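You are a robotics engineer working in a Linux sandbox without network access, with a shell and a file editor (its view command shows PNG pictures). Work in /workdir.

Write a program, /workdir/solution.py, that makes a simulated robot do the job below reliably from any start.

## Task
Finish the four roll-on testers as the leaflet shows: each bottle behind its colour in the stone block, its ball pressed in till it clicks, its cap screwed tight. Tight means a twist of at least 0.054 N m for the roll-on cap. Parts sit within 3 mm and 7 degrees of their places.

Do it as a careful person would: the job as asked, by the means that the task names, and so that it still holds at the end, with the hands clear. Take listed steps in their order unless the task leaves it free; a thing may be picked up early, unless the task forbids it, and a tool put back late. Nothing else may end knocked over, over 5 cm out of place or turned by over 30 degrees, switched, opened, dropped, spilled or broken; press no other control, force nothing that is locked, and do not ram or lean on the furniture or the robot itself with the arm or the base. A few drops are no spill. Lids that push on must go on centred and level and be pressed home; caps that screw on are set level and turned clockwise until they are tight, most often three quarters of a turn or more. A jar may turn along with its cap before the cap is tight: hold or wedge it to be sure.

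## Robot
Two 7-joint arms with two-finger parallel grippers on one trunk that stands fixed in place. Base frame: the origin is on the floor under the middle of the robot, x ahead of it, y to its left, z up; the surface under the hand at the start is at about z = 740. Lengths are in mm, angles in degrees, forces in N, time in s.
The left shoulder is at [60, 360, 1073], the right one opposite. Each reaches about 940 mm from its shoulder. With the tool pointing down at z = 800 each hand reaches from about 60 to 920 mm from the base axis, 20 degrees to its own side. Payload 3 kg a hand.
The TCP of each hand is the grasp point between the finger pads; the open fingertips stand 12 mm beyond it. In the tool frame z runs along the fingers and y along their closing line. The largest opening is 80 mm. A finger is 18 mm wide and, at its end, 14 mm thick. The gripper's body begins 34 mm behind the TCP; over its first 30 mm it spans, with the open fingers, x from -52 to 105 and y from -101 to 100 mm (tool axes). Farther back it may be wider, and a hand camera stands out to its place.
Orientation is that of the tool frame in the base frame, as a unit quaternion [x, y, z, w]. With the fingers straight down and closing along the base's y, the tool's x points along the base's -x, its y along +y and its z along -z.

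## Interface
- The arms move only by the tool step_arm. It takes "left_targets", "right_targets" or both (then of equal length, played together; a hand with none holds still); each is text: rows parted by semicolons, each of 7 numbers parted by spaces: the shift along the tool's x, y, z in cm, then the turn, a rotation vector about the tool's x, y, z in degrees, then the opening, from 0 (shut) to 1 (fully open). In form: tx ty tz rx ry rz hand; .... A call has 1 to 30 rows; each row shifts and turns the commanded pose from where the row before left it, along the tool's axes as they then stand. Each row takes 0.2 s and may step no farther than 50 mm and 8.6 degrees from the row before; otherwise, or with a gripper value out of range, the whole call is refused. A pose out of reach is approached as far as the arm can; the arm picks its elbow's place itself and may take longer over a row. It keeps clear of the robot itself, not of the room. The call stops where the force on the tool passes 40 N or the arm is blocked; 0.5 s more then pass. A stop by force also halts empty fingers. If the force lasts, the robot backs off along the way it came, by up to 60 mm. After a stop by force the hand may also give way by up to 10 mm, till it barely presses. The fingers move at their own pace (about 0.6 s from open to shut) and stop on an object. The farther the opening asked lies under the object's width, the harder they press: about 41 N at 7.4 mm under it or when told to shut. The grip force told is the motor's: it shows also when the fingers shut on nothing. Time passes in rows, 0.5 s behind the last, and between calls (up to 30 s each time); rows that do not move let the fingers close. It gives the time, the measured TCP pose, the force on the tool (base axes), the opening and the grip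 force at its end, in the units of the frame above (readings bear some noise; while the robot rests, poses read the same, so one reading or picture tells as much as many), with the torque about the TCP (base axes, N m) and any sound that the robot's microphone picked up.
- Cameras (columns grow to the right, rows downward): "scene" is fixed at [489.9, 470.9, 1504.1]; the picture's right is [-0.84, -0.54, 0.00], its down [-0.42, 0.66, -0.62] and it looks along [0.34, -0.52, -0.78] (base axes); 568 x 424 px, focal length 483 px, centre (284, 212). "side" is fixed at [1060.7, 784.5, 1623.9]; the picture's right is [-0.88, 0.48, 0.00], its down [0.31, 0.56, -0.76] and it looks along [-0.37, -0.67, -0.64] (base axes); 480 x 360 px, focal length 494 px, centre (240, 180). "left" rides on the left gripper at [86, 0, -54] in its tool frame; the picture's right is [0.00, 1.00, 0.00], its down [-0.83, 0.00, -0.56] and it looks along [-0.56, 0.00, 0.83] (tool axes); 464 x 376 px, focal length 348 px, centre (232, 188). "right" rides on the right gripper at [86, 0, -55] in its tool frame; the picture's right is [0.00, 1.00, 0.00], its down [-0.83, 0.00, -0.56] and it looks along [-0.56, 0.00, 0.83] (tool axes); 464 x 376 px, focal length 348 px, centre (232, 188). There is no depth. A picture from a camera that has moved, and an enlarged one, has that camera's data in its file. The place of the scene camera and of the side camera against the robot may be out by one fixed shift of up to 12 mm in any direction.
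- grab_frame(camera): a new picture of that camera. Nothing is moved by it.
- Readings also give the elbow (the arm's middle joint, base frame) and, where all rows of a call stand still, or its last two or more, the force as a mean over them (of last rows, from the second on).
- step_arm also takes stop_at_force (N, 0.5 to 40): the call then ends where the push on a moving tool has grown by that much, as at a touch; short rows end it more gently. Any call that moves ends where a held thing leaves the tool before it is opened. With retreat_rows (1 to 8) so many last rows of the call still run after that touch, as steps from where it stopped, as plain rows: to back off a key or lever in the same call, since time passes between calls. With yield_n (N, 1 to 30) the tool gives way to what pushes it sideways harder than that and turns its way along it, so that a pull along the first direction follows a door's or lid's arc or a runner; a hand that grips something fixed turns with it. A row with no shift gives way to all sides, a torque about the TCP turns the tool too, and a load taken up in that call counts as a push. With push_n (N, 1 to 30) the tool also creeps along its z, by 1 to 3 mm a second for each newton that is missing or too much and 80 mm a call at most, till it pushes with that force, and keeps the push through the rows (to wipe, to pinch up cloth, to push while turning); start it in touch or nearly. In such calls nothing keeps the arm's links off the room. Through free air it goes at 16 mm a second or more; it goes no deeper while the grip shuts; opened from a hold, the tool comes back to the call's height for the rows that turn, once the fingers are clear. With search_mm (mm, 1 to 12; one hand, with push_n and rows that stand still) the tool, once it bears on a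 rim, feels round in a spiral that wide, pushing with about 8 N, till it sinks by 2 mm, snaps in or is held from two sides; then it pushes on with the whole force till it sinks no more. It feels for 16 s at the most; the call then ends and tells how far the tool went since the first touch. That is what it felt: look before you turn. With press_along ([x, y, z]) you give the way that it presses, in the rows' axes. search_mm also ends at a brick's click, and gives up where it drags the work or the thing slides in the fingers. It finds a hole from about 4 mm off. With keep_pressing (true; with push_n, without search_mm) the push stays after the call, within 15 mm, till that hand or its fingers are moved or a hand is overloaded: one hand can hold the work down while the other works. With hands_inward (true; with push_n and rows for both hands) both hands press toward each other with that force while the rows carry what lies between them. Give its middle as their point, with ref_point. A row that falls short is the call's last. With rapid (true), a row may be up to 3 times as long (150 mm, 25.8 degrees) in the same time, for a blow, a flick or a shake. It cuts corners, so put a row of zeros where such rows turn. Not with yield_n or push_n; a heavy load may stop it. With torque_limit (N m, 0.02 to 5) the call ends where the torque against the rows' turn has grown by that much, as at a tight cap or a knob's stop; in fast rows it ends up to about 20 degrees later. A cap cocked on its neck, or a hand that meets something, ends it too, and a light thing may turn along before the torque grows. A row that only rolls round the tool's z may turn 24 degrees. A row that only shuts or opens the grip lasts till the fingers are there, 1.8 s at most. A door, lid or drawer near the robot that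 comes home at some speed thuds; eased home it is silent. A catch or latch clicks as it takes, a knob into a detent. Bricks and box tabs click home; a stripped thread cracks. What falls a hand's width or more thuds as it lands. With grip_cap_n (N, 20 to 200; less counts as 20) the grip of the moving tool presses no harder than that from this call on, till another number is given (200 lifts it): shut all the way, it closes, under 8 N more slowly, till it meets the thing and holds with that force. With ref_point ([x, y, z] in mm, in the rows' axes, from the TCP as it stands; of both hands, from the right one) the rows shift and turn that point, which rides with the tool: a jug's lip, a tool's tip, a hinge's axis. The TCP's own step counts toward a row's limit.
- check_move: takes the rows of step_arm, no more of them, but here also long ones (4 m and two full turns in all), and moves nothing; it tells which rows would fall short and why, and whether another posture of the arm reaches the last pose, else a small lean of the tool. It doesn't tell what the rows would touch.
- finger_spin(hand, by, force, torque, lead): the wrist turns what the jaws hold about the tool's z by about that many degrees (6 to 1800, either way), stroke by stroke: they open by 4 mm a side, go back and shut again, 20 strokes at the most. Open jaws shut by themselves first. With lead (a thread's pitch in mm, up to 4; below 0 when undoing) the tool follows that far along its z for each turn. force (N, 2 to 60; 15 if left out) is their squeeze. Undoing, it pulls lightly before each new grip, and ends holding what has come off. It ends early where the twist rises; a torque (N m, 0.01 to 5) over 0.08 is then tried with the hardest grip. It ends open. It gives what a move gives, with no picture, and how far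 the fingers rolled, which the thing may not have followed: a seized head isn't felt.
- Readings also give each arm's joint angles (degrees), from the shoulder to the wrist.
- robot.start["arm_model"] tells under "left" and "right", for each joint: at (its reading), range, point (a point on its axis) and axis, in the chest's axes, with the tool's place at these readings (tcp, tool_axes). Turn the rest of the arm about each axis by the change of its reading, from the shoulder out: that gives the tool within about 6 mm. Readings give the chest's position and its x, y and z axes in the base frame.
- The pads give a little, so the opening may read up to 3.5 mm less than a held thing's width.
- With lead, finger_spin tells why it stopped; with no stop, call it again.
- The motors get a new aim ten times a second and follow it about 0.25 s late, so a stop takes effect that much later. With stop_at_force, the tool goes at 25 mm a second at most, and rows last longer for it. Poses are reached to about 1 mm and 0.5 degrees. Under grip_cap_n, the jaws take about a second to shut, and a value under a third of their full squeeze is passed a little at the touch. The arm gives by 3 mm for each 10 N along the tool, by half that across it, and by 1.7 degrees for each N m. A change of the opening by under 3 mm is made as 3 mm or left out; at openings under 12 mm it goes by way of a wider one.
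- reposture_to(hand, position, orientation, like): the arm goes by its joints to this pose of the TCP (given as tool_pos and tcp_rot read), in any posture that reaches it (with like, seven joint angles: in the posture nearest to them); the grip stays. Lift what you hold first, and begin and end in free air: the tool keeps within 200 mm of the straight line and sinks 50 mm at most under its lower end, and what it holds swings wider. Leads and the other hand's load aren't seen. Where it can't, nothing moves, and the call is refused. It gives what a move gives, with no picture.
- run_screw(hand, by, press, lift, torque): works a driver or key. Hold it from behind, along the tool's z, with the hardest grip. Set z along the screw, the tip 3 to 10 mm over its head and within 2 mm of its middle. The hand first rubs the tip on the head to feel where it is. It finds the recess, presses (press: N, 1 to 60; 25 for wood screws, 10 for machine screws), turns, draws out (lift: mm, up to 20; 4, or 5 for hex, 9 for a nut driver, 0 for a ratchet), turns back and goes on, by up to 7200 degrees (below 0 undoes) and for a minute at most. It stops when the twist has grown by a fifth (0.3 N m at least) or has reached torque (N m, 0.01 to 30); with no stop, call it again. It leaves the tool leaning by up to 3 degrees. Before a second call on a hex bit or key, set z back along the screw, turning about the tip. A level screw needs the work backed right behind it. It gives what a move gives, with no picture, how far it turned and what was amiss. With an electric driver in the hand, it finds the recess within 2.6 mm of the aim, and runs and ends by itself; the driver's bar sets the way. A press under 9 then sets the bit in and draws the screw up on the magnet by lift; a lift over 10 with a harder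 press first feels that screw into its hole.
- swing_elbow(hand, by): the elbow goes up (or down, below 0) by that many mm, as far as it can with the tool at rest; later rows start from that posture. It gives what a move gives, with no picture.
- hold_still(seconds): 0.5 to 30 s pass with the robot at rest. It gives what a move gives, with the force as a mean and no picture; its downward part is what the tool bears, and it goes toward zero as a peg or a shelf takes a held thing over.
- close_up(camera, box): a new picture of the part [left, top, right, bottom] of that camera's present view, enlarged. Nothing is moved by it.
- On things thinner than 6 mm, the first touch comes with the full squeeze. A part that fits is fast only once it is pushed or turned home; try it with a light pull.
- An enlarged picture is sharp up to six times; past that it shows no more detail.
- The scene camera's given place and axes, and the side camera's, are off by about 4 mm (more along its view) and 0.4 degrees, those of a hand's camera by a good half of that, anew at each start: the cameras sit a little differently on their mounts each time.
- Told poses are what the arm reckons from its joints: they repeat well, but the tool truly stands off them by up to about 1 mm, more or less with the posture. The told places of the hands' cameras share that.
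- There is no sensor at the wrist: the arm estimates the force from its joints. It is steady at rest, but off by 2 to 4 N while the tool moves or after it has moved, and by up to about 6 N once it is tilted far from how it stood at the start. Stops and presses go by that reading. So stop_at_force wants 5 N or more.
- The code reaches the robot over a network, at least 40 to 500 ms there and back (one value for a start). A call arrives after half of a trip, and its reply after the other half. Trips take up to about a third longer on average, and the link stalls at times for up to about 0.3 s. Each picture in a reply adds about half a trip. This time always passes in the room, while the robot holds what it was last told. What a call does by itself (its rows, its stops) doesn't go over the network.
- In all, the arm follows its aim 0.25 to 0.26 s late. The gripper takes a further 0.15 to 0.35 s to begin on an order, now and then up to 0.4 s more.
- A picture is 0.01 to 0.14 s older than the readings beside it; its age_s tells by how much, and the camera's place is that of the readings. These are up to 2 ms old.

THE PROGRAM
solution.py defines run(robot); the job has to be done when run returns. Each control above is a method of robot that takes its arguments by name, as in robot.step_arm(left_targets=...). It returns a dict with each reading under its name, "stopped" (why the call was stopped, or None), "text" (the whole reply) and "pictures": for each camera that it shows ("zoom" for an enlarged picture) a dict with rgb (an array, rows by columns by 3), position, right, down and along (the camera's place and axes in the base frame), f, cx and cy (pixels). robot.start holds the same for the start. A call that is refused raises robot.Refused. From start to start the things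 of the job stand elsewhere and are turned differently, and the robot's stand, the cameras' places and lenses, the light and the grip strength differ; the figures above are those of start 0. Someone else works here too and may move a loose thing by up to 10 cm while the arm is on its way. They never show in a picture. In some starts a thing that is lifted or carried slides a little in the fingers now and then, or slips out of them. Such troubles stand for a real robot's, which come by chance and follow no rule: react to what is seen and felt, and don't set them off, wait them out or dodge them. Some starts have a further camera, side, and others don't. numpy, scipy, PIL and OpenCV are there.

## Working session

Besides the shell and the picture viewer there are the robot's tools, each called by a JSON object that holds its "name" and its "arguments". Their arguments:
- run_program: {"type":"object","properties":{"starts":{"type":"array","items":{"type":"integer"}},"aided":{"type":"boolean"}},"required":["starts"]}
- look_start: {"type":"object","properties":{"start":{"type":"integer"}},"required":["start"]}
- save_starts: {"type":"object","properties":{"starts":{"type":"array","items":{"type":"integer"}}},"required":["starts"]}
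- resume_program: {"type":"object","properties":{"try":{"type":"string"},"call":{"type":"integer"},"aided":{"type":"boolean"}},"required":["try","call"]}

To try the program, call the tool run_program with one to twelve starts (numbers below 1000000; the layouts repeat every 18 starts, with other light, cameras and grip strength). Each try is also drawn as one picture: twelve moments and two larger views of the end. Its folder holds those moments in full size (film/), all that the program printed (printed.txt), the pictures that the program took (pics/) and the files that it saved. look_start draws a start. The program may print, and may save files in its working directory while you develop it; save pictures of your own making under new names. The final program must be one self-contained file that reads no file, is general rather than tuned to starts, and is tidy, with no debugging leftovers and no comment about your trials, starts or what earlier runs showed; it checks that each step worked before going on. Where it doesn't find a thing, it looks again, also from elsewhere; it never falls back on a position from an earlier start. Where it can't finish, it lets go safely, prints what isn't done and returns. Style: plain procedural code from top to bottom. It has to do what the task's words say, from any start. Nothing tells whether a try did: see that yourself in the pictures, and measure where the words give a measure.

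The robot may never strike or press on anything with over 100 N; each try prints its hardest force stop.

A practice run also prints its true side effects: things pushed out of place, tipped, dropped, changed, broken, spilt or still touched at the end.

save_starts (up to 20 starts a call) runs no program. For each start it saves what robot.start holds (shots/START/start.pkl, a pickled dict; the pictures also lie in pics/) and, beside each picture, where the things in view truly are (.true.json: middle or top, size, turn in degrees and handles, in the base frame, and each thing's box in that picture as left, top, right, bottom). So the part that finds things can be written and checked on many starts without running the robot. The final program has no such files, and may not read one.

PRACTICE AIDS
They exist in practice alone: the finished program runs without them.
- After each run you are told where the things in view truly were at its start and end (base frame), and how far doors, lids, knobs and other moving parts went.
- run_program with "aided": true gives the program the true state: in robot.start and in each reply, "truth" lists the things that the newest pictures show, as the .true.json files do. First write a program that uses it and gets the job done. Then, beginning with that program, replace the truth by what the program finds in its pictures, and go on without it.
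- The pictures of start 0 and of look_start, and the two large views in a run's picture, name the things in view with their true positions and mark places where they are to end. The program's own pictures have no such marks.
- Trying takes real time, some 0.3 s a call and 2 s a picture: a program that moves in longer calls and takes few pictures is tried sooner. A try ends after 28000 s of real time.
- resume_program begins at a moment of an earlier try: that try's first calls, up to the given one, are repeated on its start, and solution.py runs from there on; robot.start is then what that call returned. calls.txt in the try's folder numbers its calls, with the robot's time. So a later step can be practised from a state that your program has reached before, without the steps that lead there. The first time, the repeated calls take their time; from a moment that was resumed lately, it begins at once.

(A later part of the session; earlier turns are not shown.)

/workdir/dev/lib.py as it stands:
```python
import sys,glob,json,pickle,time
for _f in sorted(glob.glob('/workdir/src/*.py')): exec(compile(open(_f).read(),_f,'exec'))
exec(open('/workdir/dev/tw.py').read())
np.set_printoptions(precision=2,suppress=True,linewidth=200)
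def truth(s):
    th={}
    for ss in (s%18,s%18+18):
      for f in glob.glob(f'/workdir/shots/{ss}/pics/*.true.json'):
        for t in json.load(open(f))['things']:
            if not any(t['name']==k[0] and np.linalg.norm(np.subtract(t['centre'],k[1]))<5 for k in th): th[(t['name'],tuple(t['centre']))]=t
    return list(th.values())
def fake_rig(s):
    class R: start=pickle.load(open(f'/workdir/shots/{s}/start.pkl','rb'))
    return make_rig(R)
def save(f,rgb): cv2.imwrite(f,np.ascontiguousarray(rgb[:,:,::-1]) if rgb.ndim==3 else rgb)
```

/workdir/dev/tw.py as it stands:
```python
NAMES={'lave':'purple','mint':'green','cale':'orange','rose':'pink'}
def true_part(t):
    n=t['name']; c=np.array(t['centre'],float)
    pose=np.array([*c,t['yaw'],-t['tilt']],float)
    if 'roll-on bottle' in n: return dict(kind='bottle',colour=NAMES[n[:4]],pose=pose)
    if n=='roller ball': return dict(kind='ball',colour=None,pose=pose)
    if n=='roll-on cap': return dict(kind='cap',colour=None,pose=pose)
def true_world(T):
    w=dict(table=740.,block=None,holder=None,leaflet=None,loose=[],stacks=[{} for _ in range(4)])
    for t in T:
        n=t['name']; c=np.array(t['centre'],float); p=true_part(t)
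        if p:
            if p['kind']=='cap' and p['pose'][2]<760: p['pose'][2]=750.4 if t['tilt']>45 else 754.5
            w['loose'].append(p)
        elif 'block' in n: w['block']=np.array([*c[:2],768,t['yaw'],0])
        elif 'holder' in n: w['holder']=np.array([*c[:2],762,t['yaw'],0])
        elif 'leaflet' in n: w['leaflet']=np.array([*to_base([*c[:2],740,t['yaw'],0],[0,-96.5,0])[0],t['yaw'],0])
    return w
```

```bash
cd /workdir; cat src/60_skills.py src/70_run.py
```

```text
# ---------------------------------------------------------------- looking round

SURVEY_POSES = [(600, 150, 340, 0, -22), (460, 190, 340, 0, 0), PARKED]
FURTHER_POSES = [(520, 60, 260, -30, -35), (500, 330, 300, 20, -35), (660, 300, 280, 0, -15), (660, 40, 240, -40, -15)]


def take_view(rig, hand, around=None):
    """A new view from the hand's camera; with around, an enlarged one of the 40 mm round that point of a view."""
    robot, tool, opening = rig["robot"], tool_pose(rig, hand), reading(rig, hand, "opening")
    if around is None:
        picture = robot.grab_frame(camera=hand)["pictures"][hand]
        if rig["tint"][hand] is None:
            rig["tint"][hand] = wood_tint([picture])
        return make_view(picture, rig["mount"][hand], rig["tint"][hand], tool, opening)
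    view, point = around
    size = np.array(view["open"].shape[::-1])
    half = size / size[1] * max(25 * view["focal"] / np.linalg.norm(point - view["position"]), 35)
    middle = np.clip(project(view, point), half, size - half)
    picture = robot.close_up(camera=hand, box=[int(edge) for edge in (*middle - half, *middle + half)])["pictures"]["zoom"]
    return make_view(picture, rig["mount"][hand], None, tool, opening)


def views_from(rig, hand, world, poses, opening=80.0):
    """Views from those of the poses that the hand can safely take."""
    park(rig, other(hand), world)
    rig["opening"][hand] = opening
    views = []
    for pose in poses:
        if slack(rig, hand, pose) > 0 and clearances(rig, hand, world, pose, opening).min() > opening / 7:
            if can_reach(rig, hand, route(rig, hand, world, tool_pose(rig, hand), pose)):
                travel(rig, hand, world, pose, tolerance=5)
                views.append(take_view(rig, hand))
    return views


def set_up_camera(rig, hand, world, far_views):
    """Finds how the camera really sits on the hand, from views of the block all round."""
    block = world["block"]
    outward = bearing(block[:3] - rig["shoulder"][hand])
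    poses = [backed_off(np.array([*block[:3], outward + SIDE[hand] * turn, tilt]), 112)
             for turn, tilt in ((70, 0), (0, 22), (0, -18), (-80, 0), (-150, -15), (-160, 0))]
    mount, block = fit_mount(views_from(rig, hand, world, poses) + far_views, block)
    rig["mount"][hand] = mount
    return block[2] - BLOCK_SIZE[2]


def survey(rig, world):
    """Finds everything on the table, looking from further places while something is missing."""
    views = {hand: [] for hand in HANDS}
    for poses in (SURVEY_POSES, FURTHER_POSES):
        for hand in sorted(HANDS, key=lambda hand: abs(tool_pose(rig, hand)[1])):
            views[hand] += views_from(rig, hand, world, [mirrored(hand, world, pose) for pose in poses])
        sight = find_furniture(sum(views.values(), []), world)
        if world["block"] is None:
            continue
        if not world["set_up"]:
            world["table"] = np.mean([set_up_camera(rig, hand, world, views[hand]) for hand in HANDS[::-1]])
            world["set_up"] = True
            views = {hand: [mounted(view, rig["mount"][hand]) for view in views[hand]] for hand in HANDS}
            sight = find_furniture(sum(views.values(), []), world)
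        find_parts(sight, world)
        if missing_parts(world) <= 0 and world["leaflet"] is not None:
            return
    if world["block"] is None:
        raise Trouble("the block is nowhere to be seen")


def examine(rig, hand, world, part):
    """Takes a close look at a loose part and corrects its pose, a cap's ends included."""
    view = take_view(rig, hand)
    floor = ground(world, part["pose"][None, :3])[0] - 0.5
    pose, quality = locate(view, part, part["colour"] or part["kind"], 3 if part.get("inspected") else 9, floor)
    if quality < 0.4:
        world["doubted"].append(part["pose"])
        raise Trouble(f"the {part['kind']} is not where it was seen")
    if part.get("inspected"):
        pose = (pose + part["pose"]) / 2
    if part["kind"] == "cap" and upturned(view, pose) > -0.4:
        view = take_view(rig, hand, (view, pose[:3]))
        pose = fit(view, dict(part, pose=pose), (1, 1, 0.3, 3 * lies(part), 0), (1, 0.6))[0]
        if upturned(view, pose) > (0 if lies(part) else 0.4):
            pose[4] = wrap(pose[4] + 180)
    part["pose"] = pose


def inspect(rig, world, part):
    """Looks at a part from several sides to tell how it has come to rest."""
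    views = []
    for hand, poses in look_poses(rig, world, part):
        if len(views) < 2:
            views += views_from(rig, hand, world, poses, 40)
    pose, score = recognise(views, world, part) if views else (None, 0)
    if score < 0.65:
        world["doubted"].append(part["pose"])
        raise Trouble(f"the {part['kind']} does not show from close by")
    part.update(pose=pose, inspected=True)
    if part["kind"] == "ball" and not lies(part):
        part["pose"][4] = 180 if on_its_head(views, pose) else 0


def is_flat(view, world, slot):
    """Whether a view meets a hole at too low an angle to tell its distance."""
    return elevation(view["position"] - to_base(world["block"], HOLES[slot])[0]) < 42


def sight_block(view, world):
    """Corrects the block's pose from a close view; tells whether it showed there."""
    sight = without([view], fitted_parts(world), 2)[0]
    poses = world["block"] + grid((-5, 0, 5), (-5, 0, 5), (0,), (-3, 0, 3), (0,))
    pose, score = best_match([sight], "block", poses, 3, 2)
    if score < 0.35:
        return False
    pose, quality, _ = fit(sight, dict(kind="block", pose=pose), (3, 3, 0.7, 2, 0),
                           expected=np.array([*pose[:2], world["table"] + BLOCK_SIZE[2], *pose[3:]]))
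    shows = quality > (0.4 if apart(pose, world["block"]) < 4 else 0.55)
    if shows:
        world["block"] = pose
    return shows


def sight_bottle(view, world, slot):
    """The pose of a bottle in the block, from a close view. A flat view only tells how far it stands to the side."""
    flat = is_flat(view, world, slot)
    if not flat:
        sight_block(view, world)
    seat = seat_pose(world, slot, "bottle")
    nearer = [part for part in fitted_parts(world) if apart(part["pose"], seat) > 6 and
              apart(part["pose"], view["position"]) < apart(seat, view["position"])]
    over = [part for part in fitted_parts(world) if apart(part["pose"], seat) < 6 and part["kind"] != "bottle"]
    pose, quality = locate(without([view], nearer + over, 2)[0], dict(kind="bottle", pose=seat),
                           COLOURS[slot] + " in block", 4 - flat, world["block"][2] + 1)
    if flat:
        across = np.cross(view["position"] - seat[:3], [0, 0, 1])
        return seat + np.append(across, [0, 0]) * (quality > 0.45) * ((pose - seat)[:3] @ across) / (across @ across)
    if quality < 0.35:
        if ("bottle", slot) not in world["done"]:
            world["stacks"][slot].clear()
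        raise Trouble("the bottle is not where it was seen")
    return pose


# ---------------------------------------------------------------- handling parts

PECKS = [(0, 0, 0), (2, 0, 0), (-2, 0, 0), (4, 0, 0), (-4, 0, 0), (1, 2, 0), (1, -2, 0), (-2, -2, 0), (-2, 2, 0)]


def downward(rig, hand):
    return Rotation.from_quat(reading(rig, hand, "tcp_rot")).inv().apply([0, 0, -1]).round(4).tolist()


def feel_to(rig, hand, pose, force):
    """Goes slowly toward a pose till something is felt; tells whether it was. An early stop has to come twice."""
    for _ in range(2):
        stopped = play(rig, hand, rows_along(rig, hand, between(tool_pose(rig, hand), [pose], 3, 2)), stop_at_force=force)
        check_hold(rig, hand)
        if not stopped or np.linalg.norm((tool_pose(rig, hand) - pose)[:3]) < 11:
            break
    return bool(stopped)


def press(rig, hand, force, rows, **options):
    """Plays rows while pushing straight down, then eases the push off."""
    play(rig, hand, rows, push_n=force, press_along=downward(rig, hand), **options)
    if force > 10:
        play(rig, hand, still(5), push_n=1.5, press_along=downward(rig, hand))
    check_hold(rig, hand)


def holds(rig, hand):
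    return -5 < reading(rig, hand, "opening") - rig["load"][hand]["width"] < 1.5


def check_hold(rig, hand):
    load = rig["load"][hand]
    if load is not None and not holds(rig, hand):
        raise Trouble(f"the {load['kind']} is not in the fingers")


def lift(rig, hand, rise):
    stopped = play(rig, hand, rows_up(rig, hand, rise, 12))
    check_hold(rig, hand)
    if stopped:
        raise Trouble(f"the {hand} arm was stopped: {stopped}")


def close_on(rig, hand, grasp, load):
    """Brings the open fingers round a part and shuts them on it."""
    if feel_to(rig, hand, grasp, 8) and np.linalg.norm((tool_pose(rig, hand) - grasp)[:3]) > 3:
        raise Trouble(f"the fingers met something on the way to the {load['kind']}")
    set_opening(rig, hand, 0)
    rig["load"][hand] = load
    check_hold(rig, hand)


def let_go(rig, hand):
    load, rig["load"][hand] = rig["load"][hand], None
    set_opening(rig, hand, load["opening"])


def shed_cap(rig, hand):
    """Lets go of a cap on its bottle and sinks a little. A cap jammed in a pad holds the hand up, and is rocked off."""
    top = tool_pose(rig, hand)[2]
    rig["load"][hand], rig["opening"][hand] = None, approach_opening("cap")
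    rows = still(2)
    for rock in (5, 7, 9, 11):
        play(rig, hand, rows + rows_up(rig, hand, -3, 1.5))
        if top - tool_pose(rig, hand)[2] > 1.8:
            return
        rows = [[0, 0, 0, 0, way * rock / 2, 0] for way in (1, 1, -1, -1, -1, -1, 1, 1)]
    raise Trouble("the cap hangs on a finger")


def pick_up(rig, world, part, seat):
    """Takes a loose part off its place; gives the plan for it."""
    for _ in range(4):
        plan = choose_plan(rig, world, part, seat)
        hand, planned = plan["hand"], part["pose"]
        rig["opening"][hand] = plan["load"]["opening"]
        travel(rig, hand, world, backed_off(plan["grasp"], look_rise(part)), tolerance=2)
        examine(rig, hand, world, part)
        if apart(part["pose"], planned) < 4 and np.abs(wrap(part["pose"] - planned)[3:]).max() < 8:
            break
    else:
        raise Trouble(f"the {part['kind']} shows in another pose at each look")
    grasp, load = grasp_pose(part, plan["grasp"][3], *plan["grip"])
    move(rig, hand, [backed_off(grasp, look_rise(part) - 8)])
    close_on(rig, hand, grasp, load)
    world["loose"] = [each for each in world["loose"] if each is not part]
    lift(rig, hand, 15)
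    return plan


def sight_load(rig, hand, view):
    """Corrects the pose of the part in the fingers from a view of it; gives the view without that part."""
    tool, load = tool_pose(rig, hand), rig["load"][hand]
    pose = slid_pose(view, tool, load)
    rig["load"][hand] = dict(load, offset=to_frame(tool, pose[:3]), tilt=pose[4] - tool[4] * (not load["turn"]))
    return without([view], [dict(kind=load["kind"], pose=pose)], 3)[0]


def set_down(rig, hand, world, part, goal, release):
    """Puts the held part on the table."""
    travel(rig, hand, world, backed_off(release, place_rise(part["kind"])), tolerance=2)
    if goal[4] % 180 == 0:
        sight_load(rig, hand, take_view(rig, hand))
        release = release_pose(goal, rig["load"][hand], release[3])
    move(rig, hand, [release + UP * 20], tolerance=2)
    feel_to(rig, hand, release - UP * 4, 5)
    let_go(rig, hand)
    move(rig, hand, [backed_off(tool_pose(rig, hand), look_rise(part))], tolerance=3)
    world["loose"].append(dict(kind=part["kind"], colour=part["colour"], pose=goal, shifted=True, stray=goal[4] % 90 != 0))


def aim(rig, hand, world, slot, yaw):
    """Holds the part over its seat and looks at both; gives the tool's pose that would bring it home."""
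    kind = rig["load"][hand]["kind"]
    seat = seat_pose(world, slot, kind)
    for _ in range(3):
        waiting = backed_off(release_pose(seat, rig["load"][hand], yaw), place_rise(kind))
        travel(rig, hand, world, waiting, tolerance=2)
        view = sight_load(rig, hand, take_view(rig, hand))
        if kind != "bottle":
            seat[:2] = sight_bottle(view, world, slot)[:2]
        elif is_flat(view, world, slot) or sight_block(view, world):
            seat = seat_pose(world, slot, kind)
        else:
            raise Trouble("the block is not where it was seen")
        release = release_pose(seat, rig["load"][hand], yaw)
        if np.abs(backed_off(release, place_rise(kind)) - waiting).max() < 5:
            return release
    raise Trouble(f"the {kind} does not come to rest over its place")


def has_clicked(rig, world, slot):
    return any(apart(place, seat_pose(world, slot, "ball")) < 25 for place in rig["clicks"])


def lower(rig, hand, release):
    """Lowers the held part over its seat till it bears on something."""
    kind = rig["load"][hand]["kind"]
    over = release + UP * PARTS[kind]["entry"]
    move(rig, hand, [over + UP * 12, over + UP * 5], tolerance=0.6, stop_at_force=12)
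    if not feel_to(rig, hand, release - UP * 7, 6):
        lift(rig, hand, PARTS[kind]["entry"] + 20)
        raise Trouble(f"the {kind} finds nothing to rest on")


def on_rim(rig, hand, release):
    return tool_pose(rig, hand)[2] - release[2] > PARTS[rig["load"][hand]["kind"]]["rim"]


def put_in(rig, hand, world, slot, yaw):
    """Sets the held part into or onto its seat, and presses a bottle or a ball home.

    On a rim, a bottle or a cap feels round for the way in. A ball would tip in the fingers, so it is set down anew."""
    kind = rig["load"][hand]["kind"]
    for search in (3, 5, 7):
        release = aim(rig, hand, world, slot, yaw)
        for shift in PECKS if kind == "ball" else PECKS[:1]:
            lower(rig, hand, np.array([*to_base(release * [1, 1, 1, 1, 0], shift)[0], *release[3:]]))
            if not on_rim(rig, hand, release):
                break
        if on_rim(rig, hand, release) and kind != "ball":
            press(rig, hand, 9, still(2), search_mm=search)
        if not on_rim(rig, hand, release):
            if kind != "cap":
                press(rig, hand, PARTS[kind]["push"], still(5))
            if kind != "ball" or has_clicked(rig, world, slot):
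                return
        lift(rig, hand, PARTS[kind]["entry"] + 20)
    raise Trouble(f"the {kind} does not go into its place")


def expect(world, kind, slot):
    """Notes that a part is in its place, or may be."""
    world["stacks"][slot].setdefault(kind, THREAD_RISE if kind == "cap" else 0)


def choose_part(rig, world, kind, slot):
    """The handiest loose part for a slot. Where there is none, it is to be felt for in the slot itself."""
    parts = [part for part in world["loose"] if part["kind"] == kind and part["colour"] in (None, COLOURS[slot])]
    if not parts:
        expect(world, kind, slot)
        raise Trouble(f"no {kind} is to be seen")
    part = min(parts, key=lambda part: apart(part["pose"], seat_pose(world, slot, kind)) + 300 * lies(part)
               + 600 * part.get("stray", 0) - 2000 * ("shifted" in part))
    if part.get("stray") or (lies(part) and kind != "cap"):
        inspect(rig, world, part)
    part["stray"] = True
    return part


def bring(rig, world, kind, slot):
    """Takes a loose part of this kind to a slot and presses it in; gives the hand, which then stands over it."""
    for _ in range(4):
        part, seat = choose_part(rig, world, kind, slot), seat_pose(world, slot, kind)
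        plan = pick_up(rig, world, part, seat)
        hand = plan["hand"]
        if plan["goal"] is seat:
            break
        set_down(rig, hand, world, part, plan["goal"], plan["release"])
    else:
        raise Trouble(f"the {kind} cannot be brought to its place")
    put_in(rig, hand, world, slot, plan["release"][3])
    expect(world, kind, slot)
    if kind == "cap":
        shed_cap(rig, hand)
    else:
        let_go(rig, hand)
    lift(rig, hand, 12)
    move(rig, hand, [backed_off(tool_pose(rig, hand), 38)], tolerance=3)
    return hand


def sits_home(rig, hand, world, kind, slot):
    """Looks whether the bottle stands in its hole, or whether its ball shows on it."""
    view = take_view(rig, hand)
    bottle = sight_bottle(view, world, slot)
    if kind == "bottle":
        return apart(bottle, seat_pose(world, slot, kind)) < 2.5
    ball = bottle + UP * (PARTS["ball"]["seat"] - PARTS["bottle"]["seat"])
    return match([view], "ball on bottle", ball[None])[0] > 0.5


def look_from(rig, hand, world, look, slot):
    """Takes the hand to a pose over a bottle in the block; gives the bottle's pose and the view."""
    travel(rig, hand, world, look, tolerance=2)
    view = take_view(rig, hand)
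    return sight_bottle(view, world, slot), view


def tap(rig, hand, look, bottle, kind, force):
    """Presses shut fingertips on the top part of a tester; gives how far that stands over its seat."""
    top = bottle[2] + PARTS[kind]["seat"] - PARTS["bottle"]["seat"] + PARTS[kind]["length"] / 2
    touch = np.array([*bottle[:2], top + pad_drop(look[4]), *look[3:]])
    move(rig, hand, [touch + UP * 28], tolerance=1)
    set_opening(rig, hand, 0)
    if feel_to(rig, hand, touch - UP * 9, 5) and force and -2.5 < tool_pose(rig, hand)[2] - touch[2] < 10:
        press(rig, hand, force, still(6))
    rise = tool_pose(rig, hand)[2] - touch[2]
    lift(rig, hand, 25)
    return rise


def push_home(rig, world, kind, slot):
    """Feels whether a part is in its place; a bottle or a ball is pressed down there."""
    part = dict(kind=kind, pose=seat_pose(world, slot, kind))
    hand, _, look = best_arc(rig, world, part, [1])
    rig["opening"][hand] = approach_opening(kind)
    bottle, _ = look_from(rig, hand, world, look, slot)
    rise = tap(rig, hand, look, bottle, kind, 0 if kind == "cap" else 30)
    if rise < -2.5 or (kind == "bottle" and rise > 10):
        del world["stacks"][slot][kind]
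        raise Trouble(f"the {kind} is not in its place")
    if rise > 2.5 and kind != "cap":
        raise Trouble(f"the {kind} stands {rise:.1f} mm too high")


def label_shades(view, pose):
    """The colours round the side of a bottle's label that faces the camera."""
    angles = np.radians(bearing(to_frame(pose, view["position"])) + np.arange(-70, 71, 10))
    points = np.stack(np.broadcast_arrays(10 * np.cos(angles), 10 * np.sin(angles), np.arange(-12, 10)[:, None]), -1)
    return view["surfaces"][(*pixels_of(view, to_base(pose, points)), SURFACES.index("pale"))].mean(0)


def turn_cap(rig, hand, arc, bottle, angle, force):
    """Turns a cap clockwise, stroke by stroke, while pressing its bottle on the seat to keep that from turning."""
    cap = dict(kind="cap", pose=bottle + UP * (PARTS["cap"]["seat"] - PARTS["bottle"]["seat"] + 1))
    strokes = int(np.ceil(angle / (arc[0, 3] - arc[-1, 3])))
    yaws = arc[0, 3] - np.linspace(0, angle / strokes, int(angle / strokes / 8) + 2)
    poses, loads = zip(*[grasp_pose(cap, yaw, arc[0, 4]) for yaw in yaws])
    move(rig, hand, [backed_off(poses[0], look_rise(cap) - 8)])
    for stroke in range(strokes):
        if stroke:
            move(rig, hand, [tool_pose(rig, hand) + UP * 5, poses[0] + UP * 3], tolerance=2.5)
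        close_on(rig, hand, poses[0], loads[0])
        press(rig, hand, force, rows_along(rig, hand, poses[1:] + tool_pose(rig, hand) - poses[0]))
        if tool_pose(rig, hand)[3] > yaws[-1] + 10:
            raise Trouble("the hand was held up while it turned the cap")
        shed_cap(rig, hand)
    lift(rig, hand, 32)


def screw_tight(rig, world, slot):
    """A cap is tight when it is down and a further turn drags the pressed bottle round with it."""
    part = dict(kind="cap", pose=seat_pose(world, slot, "cap"))
    hand, arc, look = best_arc(rig, world, part, range(4, 17))
    rig["opening"][hand] = approach_opening("cap")
    bottle, _ = look_from(rig, hand, world, look, slot)
    turn_cap(rig, hand, arc, bottle, THREAD_TURN, 7)
    bottle, view = look_from(rig, hand, world, look, slot)
    for _ in range(6):
        before = label_shades(view, bottle)
        turn_cap(rig, hand, arc, bottle, 130, 25)
        bottle, view = look_from(rig, hand, world, look, slot)
        if np.abs(label_shades(view, bottle) - before).sum() > 2.5:
            break
    else:
        raise Trouble("the cap does not come to a stop")
    rise = tap(rig, hand, look, bottle, "cap", 0)
    if abs(rise) > 2.5:
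        raise Trouble(f"the cap stands {rise:.1f} mm off its height")


def finish(rig, world, kind, slot):
    """Does one step for one tester and checks it."""
    hand = None if kind in world["stacks"][slot] else bring(rig, world, kind, slot)
    if hand is None or (kind != "cap" and not sits_home(rig, hand, world, kind, slot)):
        push_home(rig, world, kind, slot)
    if kind == "ball" and not has_clicked(rig, world, slot):
        raise Trouble("the ball has not clicked")
    if kind == "cap":
        screw_tight(rig, world, slot)


def free_hands(rig, world):
    """Puts down what a hand still holds, and lifts both hands clear. What was lost over its place may be in it."""
    for hand in HANDS:
        load = rig["load"][hand]
        if load is not None:
            part = dict(kind=load["kind"], colour=load["colour"], pose=held_pose(tool_pose(rig, hand), load))
            slot = np.argmin(apart(to_base(world["block"], HOLES), part["pose"]))
            over = apart(seat_pose(world, slot, part["kind"]), part["pose"]) < 12
            if holds(rig, hand) and not (over and part["kind"] in world["stacks"][slot]):
                lay_aside(rig, hand, world, part)
            else:
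                let_go(rig, hand)
                if over and part["colour"] in (None, COLOURS[slot]):
                    expect(world, part["kind"], slot)
        rise = world["table"] + 150 - tool_pose(rig, hand)[2]
        if rise > 0:
            play(rig, hand, rows_up(rig, hand, rise, 20))


def lay_aside(rig, hand, world, part):
    """Puts the held part on a bare place, standing or lying as the grip allows."""
    load, shape = rig["load"][hand], PARTS[part["kind"]]
    options = []
    for spot in free_spots(world, part):
        goals = [np.array([*spot + [0, 0, shape["length"] / 2], 0, tilt]) for tilt in (0, 180)]
        goals += [np.array([*spot + [0, 0, shape["radius"]], yaw, 90]) for yaw in range(-180, 180, 45)]
        for goal in goals:
            poses, costs = release_options(rig, hand, world, load, goal, [])
            options.append((costs.min(), goal, poses[costs.argmin()]))
    for cost, goal, release in sorted(options, key=lambda option: option[0])[:6]:
        way = route(rig, hand, world, tool_pose(rig, hand), backed_off(release, place_rise(part["kind"])), load)
        if np.isfinite(cost) and can_reach(rig, hand, way + [release]):
            set_down(rig, hand, world, part, goal, release)
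            return
    raise Trouble(f"there is no place to put the {part['kind']} down")
# ---------------------------------------------------------------- the job

ROUNDS = 4  # How often the steps of one kind are gone through before those of the next. What is left gets a second turn.


def run(robot):
    rig = make_rig(robot)
    world = dict(table=740.0, block=None, holder=None, leaflet=None, loose=[], doubted=[], bare=np.zeros((0, 3)),
                 stacks=[{} for _ in COLOURS], done=set(), set_up=False)
    known = False
    for kind in 2 * list(PARTS):
        for slot, colour in list(enumerate(COLOURS)) * ROUNDS:
            if kind != next((each for each in PARTS if (each, slot) not in world["done"]), None):
                continue
            try:
                if not known:
                    free_hands(rig, world)
                    survey(rig, world)
                known = False
                finish(rig, world, kind, slot)
            except (Trouble, robot.Refused) as trouble:
                print(f"{colour} tester, {kind}: {trouble}")
                rig["shunned"] += [tool_pose(rig, hand) for hand in HANDS]
                continue
            world["done"].add((kind, slot))
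            world["stacks"][slot][kind] = 0
            known = True
    try:
        free_hands(rig, world)
        for hand in HANDS:
            park(rig, hand, world)
    except (Trouble, robot.Refused) as trouble:
        print(f"while clearing the hands: {trouble}")
    undone = [f"{colour} {kind}" for kind in PARTS for slot, colour in enumerate(COLOURS) if (kind, slot) not in world["done"]]
    print("Not done: " + ", ".join(undone) if undone else "All four testers are finished.")
```

```bash
cd /workdir; ls runs/041_start17; grep -n 'block' runs/041_start17/printed.txt | head; grep -n '713\|715\|759' runs/041_start17/printed.txt | head -20
```

```text
calls.txt
data.pkl
film
film.png
pics
printed.txt
solution.py
11:#72 SURVEY table 740.3 block [ 606.   -25.5  768.3 -100.2    0. ] holder [ 711.9 -276.8  762.3  -83.3    0. ] leaflet [803.5  80.6 740.3 -70.    0. ] missing 0 [{}, {}, {}, {}] 
21:#111 SURVEY table 740.3 block [ 605.9  -25.5  768.3 -100.3    0. ] holder [ 711.6 -276.7  762.3  -83.3    0. ] leaflet [803.1  80.7 740.3 -70.1   0. ] missing 0 [{}, {}, {}, {}] 
27:    block True [ 605.7  -26.1  767.8 -100.3   -0. ]
31:    block True [ 606.   -26.3  767.9 -100.3   -0. ]
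32:    locate green in block [619.6  -6.1 784.9   0.   -0. ] moved [-0.3 -0.7 -0.   0. ] q 0.76 err [-0.4 -1.1 -0.1] tilt 0
38:    block True [ 605.8  -25.8  768.  -100.3   -0. ]
43:    block True [ 605.7  -26.   768.2 -100.3   -0. ]
44:    locate orange in block [611.  -51.  785.2  -0.   -0. ] moved [-0.5 -0.6  0.  -0. ] q 0.77 err [-1.  -1.   0.2] tilt 0
49:    block True [ 605.7  -25.9  768.2 -100.7   -0. ]
53:    block True [ 605.5  -26.3  768.4 -100.2   -0. ]
221:  #713 1118s travel>travel>move r  [445.0, -277.9, 1007.1] F [-1.7, -2.0, -0.5] g 35.0 stopped in row 11 (right hand): the arm was blocked (forearm on something outside); the commanded pose is now  
223:  #715 1120s travel>straighten>move r  [444.0, -277.9, 1016.0] F [-1.3, -2.5, 0.3] g 79.9 stopped in row 2 (right hand): the arm was blocked; the commanded pose is now the measured one 
238:  #759 1190s travel>travel>move r  [442.6, -288.9, 1014.2] F [-0.1, -1.8, -1.7] g 35.0 stopped in row 11 (right hand): the arm was blocked (forearm on something outside); the commanded pose is now  
322:elbow min y (-535.0, 713)
333:#713 pink tester, cap: the right arm was stopped: stopped in row 11 (right hand): the arm was blocked (forearm on s
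334:#715 purple tester, cap: the right arm was stopped: stopped in row 2 (right hand): the arm was blocked; the command
335:#759 pink tester, cap: the right arm was stopped: stopped in row 11 (right hand): the arm was blocked (forearm on s
338:elbow (-535.0, 713) rss 184 cpu 200
```

```bash
cd /workdir; sed -n 205,340p runs/041_start17/printed.txt | cut -c1-260; cat dev/log.py; cat dev/show.py
```

```text
    locate orange in block [611.1 -49.1 785.6  -0.    0. ] moved [-0.8  0.  -0.  -0. ] q 0.80 err [0.1 0.9 0.6] tilt 0
    cap-bottle yaw 79 bottle yaw 84.0 cap z 824.0
    label [0 0 0 0 0 0 0 0 0 0 0 0 0 0 0]
    label [0 0 0 0 0 0 0 0 0 0 0 0 0 0 0]
    block True [ 605.7  -25.   768.6 -100.2   -0. ]
    locate orange in block [610.6 -49.4 785.6   0.    0. ] moved [-0.9 -0.   0.   0. ] q 0.76 err [-0.4  0.6  0.6] tilt 0
    cap-bottle yaw 80 bottle yaw -35.0 cap z 824.0
    label [0 0 0 2 5 7 7 5 6 6 6 6 6 0 0]
  #696 1078s screw_tight>tap>feel_to r {'stop_at_force': 5} [610.7, -49.0, 852.6] F [-0.8, -2.1, 1.1] g 0.0 stopped in row 12 (right hand): the force on the tool changed by as much as was asked; the commanded pose now  
    tap cap rise 0.3 tilt 8.0 true z [611.0, -50.0, 824.0]
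    RECOGNISE cap 3 from [537.9 -74.5 754.8   0.    0. ] -> [536.6 -74.5 754.8   0.    0. ] score 1.04 err [-1.4  0.5  0.8] tilt 180
#707 plan cap right cost 12 [536.6 -74.5 765.3 -15.   16. ] [603.4 -94.7 835.1  60.   16. ] [16] 
  #709 reposture right j3 29 -> [26.0, 17.9, 4.7, 126.0, -2.1, 36.3, -147.9] 
    locate cap [537.9 -74.  754.8  -0.   -0. ] moved [ 1.2  0.5 -0.  -0. ] q 0.64 err [-0.1  1.   0.8] tilt 180
    upturned 0.39
    upturned 0.73
  #713 1118s travel>travel>move r  [445.0, -277.9, 1007.1] F [-1.7, -2.0, -0.5] g 35.0 stopped in row 11 (right hand): the arm was blocked (forearm on something outside); the commanded pose is now  
pink tester, cap: the right arm was stopped: stopped in row 11 (right hand): the arm was blocked (forearm on something outside); the commanded pose is now the measured one
  #715 1120s travel>straighten>move r  [444.0, -277.9, 1016.0] F [-1.3, -2.5, 0.3] g 79.9 stopped in row 2 (right hand): the arm was blocked; the commanded pose is now the measured one 
purple tester, cap: the right arm was stopped: stopped in row 2 (right hand): the arm was blocked; the commanded pose is now the measured one
  #718 reposture right j3 -47 -> [13.4, -27.5, -1.8, 151.2, 0.6, 52.9, -19.4] 
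  #729 reposture left j3 -16 -> [-5.5, -34.8, 6.3, 148.6, 3.8, 66.2, -46.6] 
  #734 reposture left j3 24 -> [19.2, 18.0, -0.6, 86.0, 7.2, 96.6, 18.3] 
#739 SURVEY table 740.3 block [ 606.2  -25.3  768.3 -100.3    0. ] holder [ 712.5 -276.4  762.3  -83.     0. ] leaflet [803.1  81.6 740.3 -69.9   0. ] missing 0 [{'bottle': 0, 'ball': 0}, {'bottle': 0, 'ball': 0, 'cap': 0}, {'bottle': 0, 'ball': 0, 'cap': 0}, 
      cap[482 -65 751 104 -90]0.86S cap[538 -74 755   0   0]0.75S
  #742 reposture right j3 -12 -> [-5.2, -34.8, 6.2, 148.7, 3.8, 66.1, -46.6] 
  #747 reposture right j3 24 -> [24.1, 18.0, 6.6, 125.8, -3.2, 36.4, 17.8] 
    RECOGNISE cap 3 from [538.1 -74.5 754.8   0.    0. ] -> [536.9 -74.5 754.8   0.    0. ] score 1.05 err [-1.1  0.5  0.8] tilt 180
#753 plan cap right cost 11 [536.9 -74.5 765.3 -15.   16. ] [603.8 -95.  834.8  60.   16. ] [16] 
  #755 reposture right j3 36 -> [21.3, 18.0, 9.4, 125.8, -4.9, 36.7, -145.7] 
    locate cap [538.6 -74.1 754.8  -0.   -0. ] moved [ 1.7  0.4 -0.  -0. ] q 0.65 err [0.6 0.9 0.8] tilt 180
    upturned 0.45
    upturned 0.73
  #759 1190s travel>travel>move r  [442.6, -288.9, 1014.2] F [-0.1, -1.8, -1.7] g 35.0 stopped in row 11 (right hand): the arm was blocked (forearm on something outside); the commanded pose is now  
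pink tester, cap: the right arm was stopped: stopped in row 11 (right hand): the arm was blocked (forearm on something outside); the commanded pose is now the measured one
  #762 reposture right j3 -47 -> [11.5, -28.2, -1.4, 152.1, 0.6, 52.5, -23.2] 
  #773 reposture left j3 -16 -> [-5.5, -34.8, 6.3, 148.5, 3.8, 66.3, -47.3] 
  #778 reposture left j3 24 -> [18.7, 18.1, -0.2, 86.0, 7.4, 96.6, 17.8] 
#783 SURVEY table 740.3 block [ 606.2  -25.3  768.3 -100.3    0. ] holder [ 712.6 -276.7  762.3  -82.9    0. ] leaflet [803.3  81.4 740.3 -70.    0. ] missing 0 [{'bottle': 0, 'ball': 0}, {'bottle': 0, 'ball': 0, 'cap': 0}, {'bottle': 0, 'ball': 0, 'cap': 0}, 
      cap[482 -65 751 103 -90]0.85S cap[538 -75 755   0   0]0.76S
  #786 reposture right j3 -11 -> [-5.2, -35.1, 6.1, 149.2, 3.7, 65.8, -46.6] 
  #791 reposture right j3 24 -> [23.9, 17.9, 6.9, 125.9, -3.1, 36.4, 17.7] 
    RECOGNISE cap 3 from [537.9 -74.8 754.8   0.    0. ] -> [536.6 -74.8 754.8   0.    0. ] score 1.04 err [-1.4  0.2  0.8] tilt 180
#797 plan cap right cost 11 [536.6 -74.8 765.3 -15.    8. ] [628.4  40.8 834.8  45.    8. ] [8] 
  #799 reposture right j3 36 -> [21.8, 18.2, 9.0, 125.8, -4.7, 36.4, -145.9] 
    locate cap [538.1 -73.6 754.8   0.   -0. ] moved [ 1.5  1.2 -0.   0. ] q 0.53 err [0.1 1.4 0.8] tilt 180
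    upturned 0.27
    upturned 0.59
#804 plan cap left cost 28 [537.7 -74.1 765.2 -15.   24. ] [489.9 205.  758.9   0.  -46. ] [24] RELAY
  #806 reposture left j3 -17 -> [-5.4, -34.7, 6.1, 148.7, 4.4, 65.9, -47.5] 
    locate cap [536.7 -75.4 754.8  -0.  180. ] moved [-1.  -1.3  0.  -0. ] q 0.72 err [-1.3 -0.4  0.8] tilt 180
    upturned -0.36
    upturned -0.65
  #816 reposture left j3 34 -> [13.4, 11.9, 4.2, 135.5, -1.4, 32.7, 19.0] 
  #819 1284s bring>set_down>feel_to l {'stop_at_force': 5} [490.4, 205.0, 758.1] F [2.7, 2.6, 1.2] g 20.3 stopped in row 8 (left hand): the force on the tool changed by as much as was asked; the commanded pose now li 
    RECOGNISE cap 3 from [480.  205.  755.3   0.  110. ] -> [487.5 205.  750.8   0.  -90. ] score 1.12 err [ 0.5 -1.   0.8] tilt 90
#832 plan cap left cost 29 [494.  205.  757.8   0.  -40. ] [ 631.9   46.8  830.8 -120.    50. ] [-40] 
    locate cap [487.2 204.8 750.8   0.5 -90. ] moved [-0.3 -0.2  0.   0.5] q 0.72 err [ 0.2 -1.2  0.8] tilt 90
    upturned 0.77
    upturned 0.78
#839 plan cap right cost 43 [480.6 204.6 757.9 180.3 -35. ] [623.5  45.7 830.8 -45.   55. ] [-35] 
  #841 reposture right j3 -37 -> [-3.2, -34.9, 4.3, 149.3, 2.9, 65.5, -46.0] 
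  #844 reposture right j3 26 -> [49.3, 36.8, 6.8, 94.2, -5.8, 49.1, -122.2] 
    locate cap [487.6 207.3 750.9   0.5  90. ] moved [ 0.5  2.7 -0.   0.2] q 0.82 err [0.6 1.3 0.9] tilt 90
    upturned -0.70
  #855 reposture right j3 -37 -> [38.4, 33.9, 4.4, 93.7, -3.4, 52.8, 89.2] 
    held: true-believed in tool frame [-2.2 -0.4  0. ] tilt 1 believed -0
    locate purple in block [633.2  36.  785.4   0.    0. ] moved [ 4.8 -4.7  0.1  0. ] q 0.75 err [ 5.2 -4.   0.4] tilt 0
    release [623.5  45.7 830.8 -45.   55. ]
  #861 1362s put_in>lower>feel_to r {'stop_at_force': 6} [624.0, 46.8, 838.5] F [-3.9, -1.7, -0.7] g 20.2 stopped in row 11 (right hand): the force on the tool changed by as much as was asked; the commanded pose now  
  #862 1363s put_in>lower>feel_to r {'stop_at_force': 6} [623.8, 46.3, 838.4] F [-4.4, -2.2, 0.3] g 20.2 stopped in row 3 (right hand): the force on the tool changed by as much as was asked; the commanded pose now l 
#866 arc right [628.4  40.8 834.8 120.    8. ] 30.0 look 30.0
  #869 reposture right j3 -24 -> [37.8, 34.1, 2.8, 93.3, -2.0, 52.6, 87.0] 
    block True [ 606.3  -24.8  768.3 -100.3   -0. ]
    locate purple in block [627.6  41.5 785.3   0.    0. ] moved [-0.8  0.2 -0.   0. ] q 0.74 err [-0.4  0.5  0.3] tilt 0
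    cap-bottle yaw 7 bottle yaw 11.0 cap z 830.0
    block True [ 606.3  -24.8  768.4 -100.3   -0. ]
    locate purple in block [628.3  41.2 785.4   0.    0. ] moved [-0.1 -0.1 -0.   0. ] q 0.66 err [0.3 0.2 0.4] tilt 0
    cap-bottle yaw 36 bottle yaw -19.0 cap z 824.0
    label [0 0 0 0 0 0 9 8 7 7 5 6 5 5 6]
    block True [ 606.1  -24.9  768.4 -100.2   -0. ]
    locate purple in block [627.5  41.3 785.4   0.    0. ] moved [-0.7  0.  -0.   0. ] q 0.73 err [-0.5  0.3  0.4] tilt 0
    cap-bottle yaw 7 bottle yaw -119.0 cap z 824.0
    label [7 6 6 7 8 8 8 0 0 0 0 0 0 0 0]
  #932 1501s screw_tight>tap>feel_to r {'stop_at_force': 5} [627.8, 41.3, 852.5] F [-2.0, -1.2, 0.2] g 0.0 stopped in row 11 (right hand): the force on the tool changed by as much as was asked; the commanded pose now  
    tap cap rise 0.5 tilt 8.0 true z [628.0, 41.0, 824.0]
  #939 reposture right j3 -7 -> [24.9, 12.7, 9.8, 134.4, -4.2, 33.2, 83.4] 
    RECOGNISE cap 3 from [481.9 -65.3 750.8 102.8 -90. ] -> [483.1 -64.1 750.8 105.  -90. ] score 1.07 err [0.1 0.9 0.8] tilt 90
#945 plan cap right cost 41 [481.4 -57.8 757.7 105.  -45. ] [ 607.1 -100.5  830.9  120.    45. ] [-45] 
  #947 reposture right j3 41 -> [30.1, 12.1, 4.7, 134.8, -1.6, 32.9, -98.5] 
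    locate cap [483.5 -64.6 750.8 103.8 -90. ] moved [ 0.4 -0.5 -0.  -1.2] q 0.78 err [0.5 0.4 0.8] tilt 90
    upturned -0.89
    held: true-believed in tool frame [-1.2 -0.8  0.1] tilt 1 believed 0
    locate pink in block [601.6 -93.7 785.4   0.   -0. ] moved [-2.   0.8  0.   0. ] q 0.75 err [-1.4  1.3  0.4] tilt 0
    release [ 605.9 -101.2  830.9  120.    45. ]
  #960 1548s put_in>lower>feel_to r {'stop_at_force': 6} [606.7, -101.4, 837.1] F [0.4, 0.3, 1.3] g 20.3 stopped in row 11 (right hand): the force on the tool changed by as much as was asked; the commanded pose now  
  #961 1550s put_in>lower>feel_to r {'stop_at_force': 6} [606.7, -101.4, 837.0] F [0.2, 1.0, 2.2] g 20.3 stopped in row 3 (right hand): the force on the tool changed by as much as was asked; the commanded pose now l 
#965 arc right [603.7 -94.5 834.9 120.   -8. ] 30.0 look 45.0
    block True [ 606.   -24.7  768.8 -100.3   -0. ]
    locate pink in block [602.8 -94.9 785.8  -0.    0. ] moved [-0.7 -0.5 -0.  -0. ] q 0.78 err [-0.2  0.1  0.8] tilt 0
    cap-bottle yaw 103 bottle yaw -110.0 cap z 830.0
    block True [ 606.2  -24.7  768.8 -100.3   -0. ]
    locate pink in block [603.8 -94.8 785.8  -0.    0. ] moved [ 0.1 -0.4  0.  -0. ] q 0.82 err [-0.2  0.2  0.8] tilt 0
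    cap-bottle yaw 132 bottle yaw -138.0 cap z 824.0
    label [5 5 5 0 0 0 0 0 0 0 0 0 0 0 0]
    block True [ 606.3  -24.8  768.7 -100.3   -0. ]
    locate pink in block [603.1 -94.9 785.7  -0.    0. ] moved [-0.8 -0.4 -0.  -0. ] q 0.82 err [0.1 0.1 0.7] tilt 0
    cap-bottle yaw 103 bottle yaw 133.0 cap z 824.0
    label [0 0 0 0 0 0 0 0 0 0 0 0 0 0 0]
    label [0 0 0 0 0 0 0 0 0 0 0 0 0 0 0]
    block True [ 606.2  -24.6  768.8 -100.3   -0. ]
    locate pink in block [602.7 -94.3 785.8   0.   -0. ] moved [-1. -0. -0.  0.] q 0.75 err [-0.3  0.7  0.8] tilt 0
    cap-bottle yaw 103 bottle yaw 17.0 cap z 824.0
    label [0 0 0 0 0 0 0 0 6 8 9 9 9 9 8]
  #1045 1710s screw_tight>tap>feel_to r {'stop_at_force': 5} [602.8, -94.6, 852.7] F [-1.3, -2.9, 2.1] g 0.0 stopped in row 12 (right hand): the force on the tool changed by as much as was asked; the commanded pose now  
    tap cap rise 0.3 tilt -8.0 true z [603.0, -95.0, 824.0]
All four testers are finished.
elbow min y (-535.0, 713)
calls 1048
                                                                                                                                                                                                                                                                    
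#83 INJECT drop bottle at [592.8 148.1 870.3 -45.1  -0. ]
#85 purple tester, bottle: injected
#231 INJECT drop ball at [ 665.6 -129.1  860.7   60.     0.2]
#233 green tester, ball: injected
#264 INJECT drop ball at [ 669.9 -187.7  859.6   60.1    0.2]
#266 orange tester, ball: injected
#451 INJECT drop cap at [ 469.9 -116.1  853.4   44.8    7.9]
#453 purple tester, cap: injected
#713 pink tester, cap: the right arm was stopped: stopped in row 11 (right hand): the arm was blocked (forearm on s
#715 purple tester, cap: the right arm was stopped: stopped in row 2 (right hand): the arm was blocked; the command
#759 pink tester, cap: the right arm was stopped: stopped in row 11 (right hand): the arm was blocked (forearm on s
#1048 All four testers are finished.
balls [(823.0, 0), (823.0, 0), (823.0, 0), (823.0, 0)]
elbow (-535.0, 713) rss 184 cpu 200
import pickle,sys,traceback,copy
np.set_printoptions(precision=1,suppress=True,linewidth=200)
import resource,time
def LOG(e):
    with open('data.pkl','ab') as f: pickle.dump(e,f)
CTX={}; BALLS={}; TROUBLES=[]
_print=print
def print(*a,**k):
    if a and isinstance(a[0],str) and (' tester, ' in a[0] or a[0].startswith(('Not done','All four','while'))) and 'sep' not in k: TROUBLES.append('#%d %s'%(CTX['spy'].n,a[0][:110]))
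    _print(*a,**k)
class Spy:
    def __init__(s,r): s.r=r; s.start=r.start; s.Refused=r.Refused; s.n=0; s.truth=r.start.get('truth')
    def __getattr__(s,name):
        f=getattr(s.r,name)
        def call(**k):
            s.n+=1; r=f(**k); s.last=r
            if r.get('truth') is not None:
                s.truth=r['truth']; w=CTX.get('world')
                for t in s.truth:
                    if t['name']=='roller ball' and t['centre'][2]>815 and w and w['block'] is not None:
                        d=apart(to_base(w['block'],HOLES),np.array(t['centre']))
                        if d.min()<4 and t['centre'][2]<832 and CTX['rig']['load']['left'] is None and CTX['rig']['load']['right'] is None: BALLS[int(d.argmin())]=(t['centre'][2],t['tilt'])
            if 'right_elbow' in r and r['right_elbow'][1]<CTX.get('elb',(0,))[0]: CTX['elb']=r['right_elbow'][1],s.n
            fr=[x.name for x in traceback.extract_stack()[:-1] if x.name not in('call','play','run','_run','<module>','wrapped')][-3:]
            if name in('grab_frame','close_up'):
                rig=CTX['rig']; h=k['camera']; w=CTX.get('world')
                LOG(dict(tag=fr[-2],n=s.n,hand=h,zoom=name=='close_up',pic=r['pictures']['zoom' if name=='close_up' else h],truth=r.get('truth'),tool=tool_pose(rig,h),opening=float(reading(rig,h,'opening')),load=copy.deepcopy(rig['load'][h]),mount=rig['mount'][h].copy(),tint=rig['tint'][h],world=copy.deepcopy({a:b for a,b in w.items() if a!='bare'})))
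                ld=rig['load'][h]
                if ld is not None and r.get('truth'):
                    hp=held_pose(tool_pose(rig,h),ld); t=nearest(hp,ld['kind'])
                    if t: print('    held: true-believed in tool frame',to_frame(tool_pose(rig,h),np.array(t['centre']))-ld['offset'],'tilt',t['tilt'],'believed %.0f'%hp[4])
            elif name=='step_arm':
                h='left' if 'left_targets' in k else 'right'
                if 'shed_cap' in fr:
                    CTX['shed']=CTX.get('shed',0)+1
                    if CTX['shed']>1: TROUBLES.append('#%d stuck cap %s'%(s.n,r[h+'_ft_force'])); print('  STUCK',s.n,r[h+'_tool_pos'],r[h+'_ft_force'])
                else: CTX['shed']=0
                opt={a:b for a,b in k.items() if 'targets' not in a and a!='press_along'}
                if (opt and k.get('push_n')!=1.5 and k.get('stop_at_force')!=12 and 'close_on' not in fr and 'turn_cap' not in fr) or r['stopped'] or r.get('heard') or VERBOSE: print('  #%d %.0fs %s %s'%(s.n,r['clock'],'>'.join(fr),h[0]),opt or '',r[h+'_tool_pos'],'F',r[h+'_ft_force'],'g',r[h+'_opening'],(r['stopped'] or '')[:110],r.get('heard') or '')
            elif name=='reposture_to': print('  #%d reposture'%s.n,k['hand'],'j3 %.0f'%(18-2*k['like'][2]),'->',r[k['hand']+'_joint angles'],r['stopped'] or '')
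            elif name=='check_move' and 'fall short' in r['text']: print('  #%d check_move:'%s.n,r['text'][:170])
            return r
        return call
VERBOSE=False
def nearest(pose,kind):
    T=[t for t in (CTX['spy'].truth or []) if (true_part(t) or {}).get('kind')==kind]
    return min(T,key=lambda t:np.linalg.norm(np.array(t['centre'])-pose[:3])) if T else None
def watch(name,after):
    f=globals()[name]
    def wrapped(*a,**k):
        r=f(*a,**k); after(r,*a,**k); return r
    globals()[name]=wrapped
def vs(pose,kind):
    t=nearest(pose,kind); return 'err %s tilt %s'%(pose[:3]-t['centre'],t['tilt']) if t else ''
watch('make_rig',lambda r,*a:CTX.update(rig=r))
_free=free_hands
def free_hands(rig,world): CTX['world']=world; return _free(rig,world)
watch('survey',lambda r,rig,w:print('#%d SURVEY table %.1f'%(CTX['spy'].n,w['table']),'block',w['block'],'holder',w['holder'],'leaflet',w['leaflet'],'missing',missing_parts(w),w['stacks'],'\n     ',*['%s%s%.2f%s'%(p['colour'] or p['kind'],p['pose'].round().astype(int),p['score'],'S'*int(p.get('stray',0))) for p in w['loose']]))
watch('set_up_camera',lambda r,rig,h,*a:print('mount',h,rig['mount'][h],'table %.1f'%r))
watch('choose_plan',lambda p,rig,w,part,seat:print('#%d plan'%CTX['spy'].n,part['colour'] or part['kind'],p['hand'],'cost %.0f'%p['cost'],p['grasp'],p['release'],p['grip'],'' if p['goal'] is seat else 'RELAY'))
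watch('best_arc',lambda r,*a:print('#%d arc'%CTX['spy'].n,r[0],r[1][0],r[1][-1,3],'look',r[2][3]))
watch('locate',lambda r,v,p,name,*a:print('    locate',name,r[0],'moved',(r[0]-p['pose'])[:4],'q %.2f'%r[1],vs(r[0],p['kind'])))
watch('recognise',lambda r,V,w,p:print('    RECOGNISE',p['kind'],len(V),'from',p['pose'],'->',r[0],'score %.2f'%r[1],vs(r[0],p['kind'])))
watch('on_its_head',lambda r,V,p:print('    ON HEAD',r,vs(p,'ball')))
watch('upturned',lambda r,*a:print('    upturned %.2f'%r))
watch('slid_pose',lambda r,v,tool,ld:np.abs(r-held_pose(tool,ld)).max()>0.01 and print('    SLID',to_frame(tool*[1,1,1,1,0],r[:3])-to_frame(tool*[1,1,1,1,0],held_pose(tool,ld)[:3]),r[4]-held_pose(tool,ld)[4],vs(r,ld['kind'])))
watch('sight_block',lambda r,v,w:print('    block',r,w['block']))

watch('aim',lambda r,*a:print('    release',r))
watch('sits_home',lambda r,rig,h,w,kind,slot:print('    sits_home',kind,slot,r))
watch('tap',lambda r,rig,h,look,b,kind,f:print('    tap',kind,'rise %.1f'%r,'tilt',look[4],'true z',(nearest(b+UP*39,kind) or {}).get('centre')))
watch('look_from',lambda r,*a:(lambda c,b:c and b and print('    cap-bottle yaw %d'%wrap(c['yaw']-b['yaw']),'bottle yaw',b['yaw'],'cap z',c['centre'][2]))(nearest(r[0]+UP*39,'cap'),nearest(r[0],'bottle')))
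watch('label_shades',lambda r,*a:print('    label',(r*10).astype(int)))
_run=run
def run(robot):
    spy=CTX['spy']=Spy(robot)
    try: _run(spy)
    except Exception: traceback.print_exc(file=sys.stdout)
    print('elbow min y',CTX.get('elb'))
    print('calls',spy.n)
    TROUBLES.append('balls '+str(sorted(BALLS.values())))
    TROUBLES.append('elbow %s rss %d cpu %d'%(CTX.get('elb'),resource.getrusage(resource.RUSAGE_SELF).ru_maxrss//1024,time.process_time()))
    print(' '*2600); print(*TROUBLES[-16:],sep='\n')
from lib import *
def mont(ims,cols,f='/workdir/view/a.png',scale=1):
    h=max(i.shape[0] for i in ims); w=max(i.shape[1] for i in ims); rows=-(-len(ims)//cols)
    M=np.zeros((rows*h,cols*w,3),np.uint8)
    for k,i in enumerate(ims): M[k//cols*h:k//cols*h+i.shape[0],k%cols*w:k%cols*w+i.shape[1]]=i
    if scale!=1: M=cv2.resize(M,None,fx=scale,fy=scale,interpolation=cv2.INTER_AREA if scale<1 else cv2.INTER_CUBIC)
    save(f,M)
def data(run):
    f=open(f'/workdir/runs/{run}/data.pkl','rb'); L=[]
    while True:
        try: e=pickle.load(f)
        except EOFError: return dict(log=L)
        if 'log' in e: return e
        L.append(e)
if __name__=='__main__':
    d=data(sys.argv[1]); tags=sys.argv[2].split(',')
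    mont([e['pic']['rgb'] for e in d['log'] if e['tag'] in tags],int(sys.argv[3]),scale=float(sys.argv[4]))
def view_of(e): return make_view(e['pic'],e['mount'],None if e['zoom'] else e['tint'],e['tool'],e['opening'])
def overlay(view,things,floor=0,scale=2,crop=None):
    im=cv2.resize(view['rgb'].clip(0,255).astype(np.uint8),None,fx=scale,fy=scale,interpolation=cv2.INTER_CUBIC)
    im=(255*(im/255.)**0.7).astype(np.uint8)
    for k,t in enumerate(things):
        try: _,px,_=visible_outline(view,t,floor)
        except Trouble: continue
        for p in px: cv2.circle(im,tuple(int(c) for c in p*scale),1,[(0,255,0),(255,0,0),(0,200,255)][k%3],-1)
    if crop:
        c=(project(view,things[0]['pose'][:3])*scale).astype(int); h=int(crop*scale)
        im=cv2.copyMakeBorder(im,h,h,h,h,0)[max(c[1],0):max(c[1],0)+2*h,max(c[0],0):max(c[0],0)+2*h]
    return im
```

```bash
cd /workdir; sed -n '700,720p' runs/041_start17/calls.txt | cut -c1-700; cat dev/lib.py | head -80
```

```text
700 1082.0 s grab_frame
701 1082.2 s check_move
702 1085.2 s step_arm
703 1085.2 s grab_frame
704 1085.5 s check_move
705 1088.9 s step_arm
706 1089.0 s grab_frame
707 1098.1 s check_move
708 1099.8 s step_arm
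709 1101.2 s reposture_to
710 1107.4 s step_arm
711 1107.5 s grab_frame
712 1107.7 s close_up
713 1118.4 s step_arm
714 1118.5 s check_move
715 1120.5 s step_arm
716 1120.6 s check_move
717 1121.5 s step_arm
718 1123.7 s reposture_to
719 1125.7 s step_arm
720 1125.7 s grab_frame
import sys,glob,json,pickle,time
for _f in sorted(glob.glob('/workdir/src/*.py')): exec(compile(open(_f).read(),_f,'exec'))
exec(open('/workdir/dev/tw.py').read())
np.set_printoptions(precision=2,suppress=True,linewidth=200)
def truth(s):
    th={}
    for ss in (s%18,s%18+18):
      for f in glob.glob(f'/workdir/shots/{ss}/pics/*.true.json'):
        for t in json.load(open(f))['things']:
            if not any(t['name']==k[0] and np.linalg.norm(np.subtract(t['centre'],k[1]))<5 for k in th): th[(t['name'],tuple(t['centre']))]=t
    return list(th.values())
def fake_rig(s):
    class R: start=pickle.load(open(f'/workdir/shots/{s}/start.pkl','rb'))
    return make_rig(R)
def save(f,rgb): cv2.imwrite(f,np.ascontiguousarray(rgb[:,:,::-1]) if rgb.ndim==3 else rgb)
```

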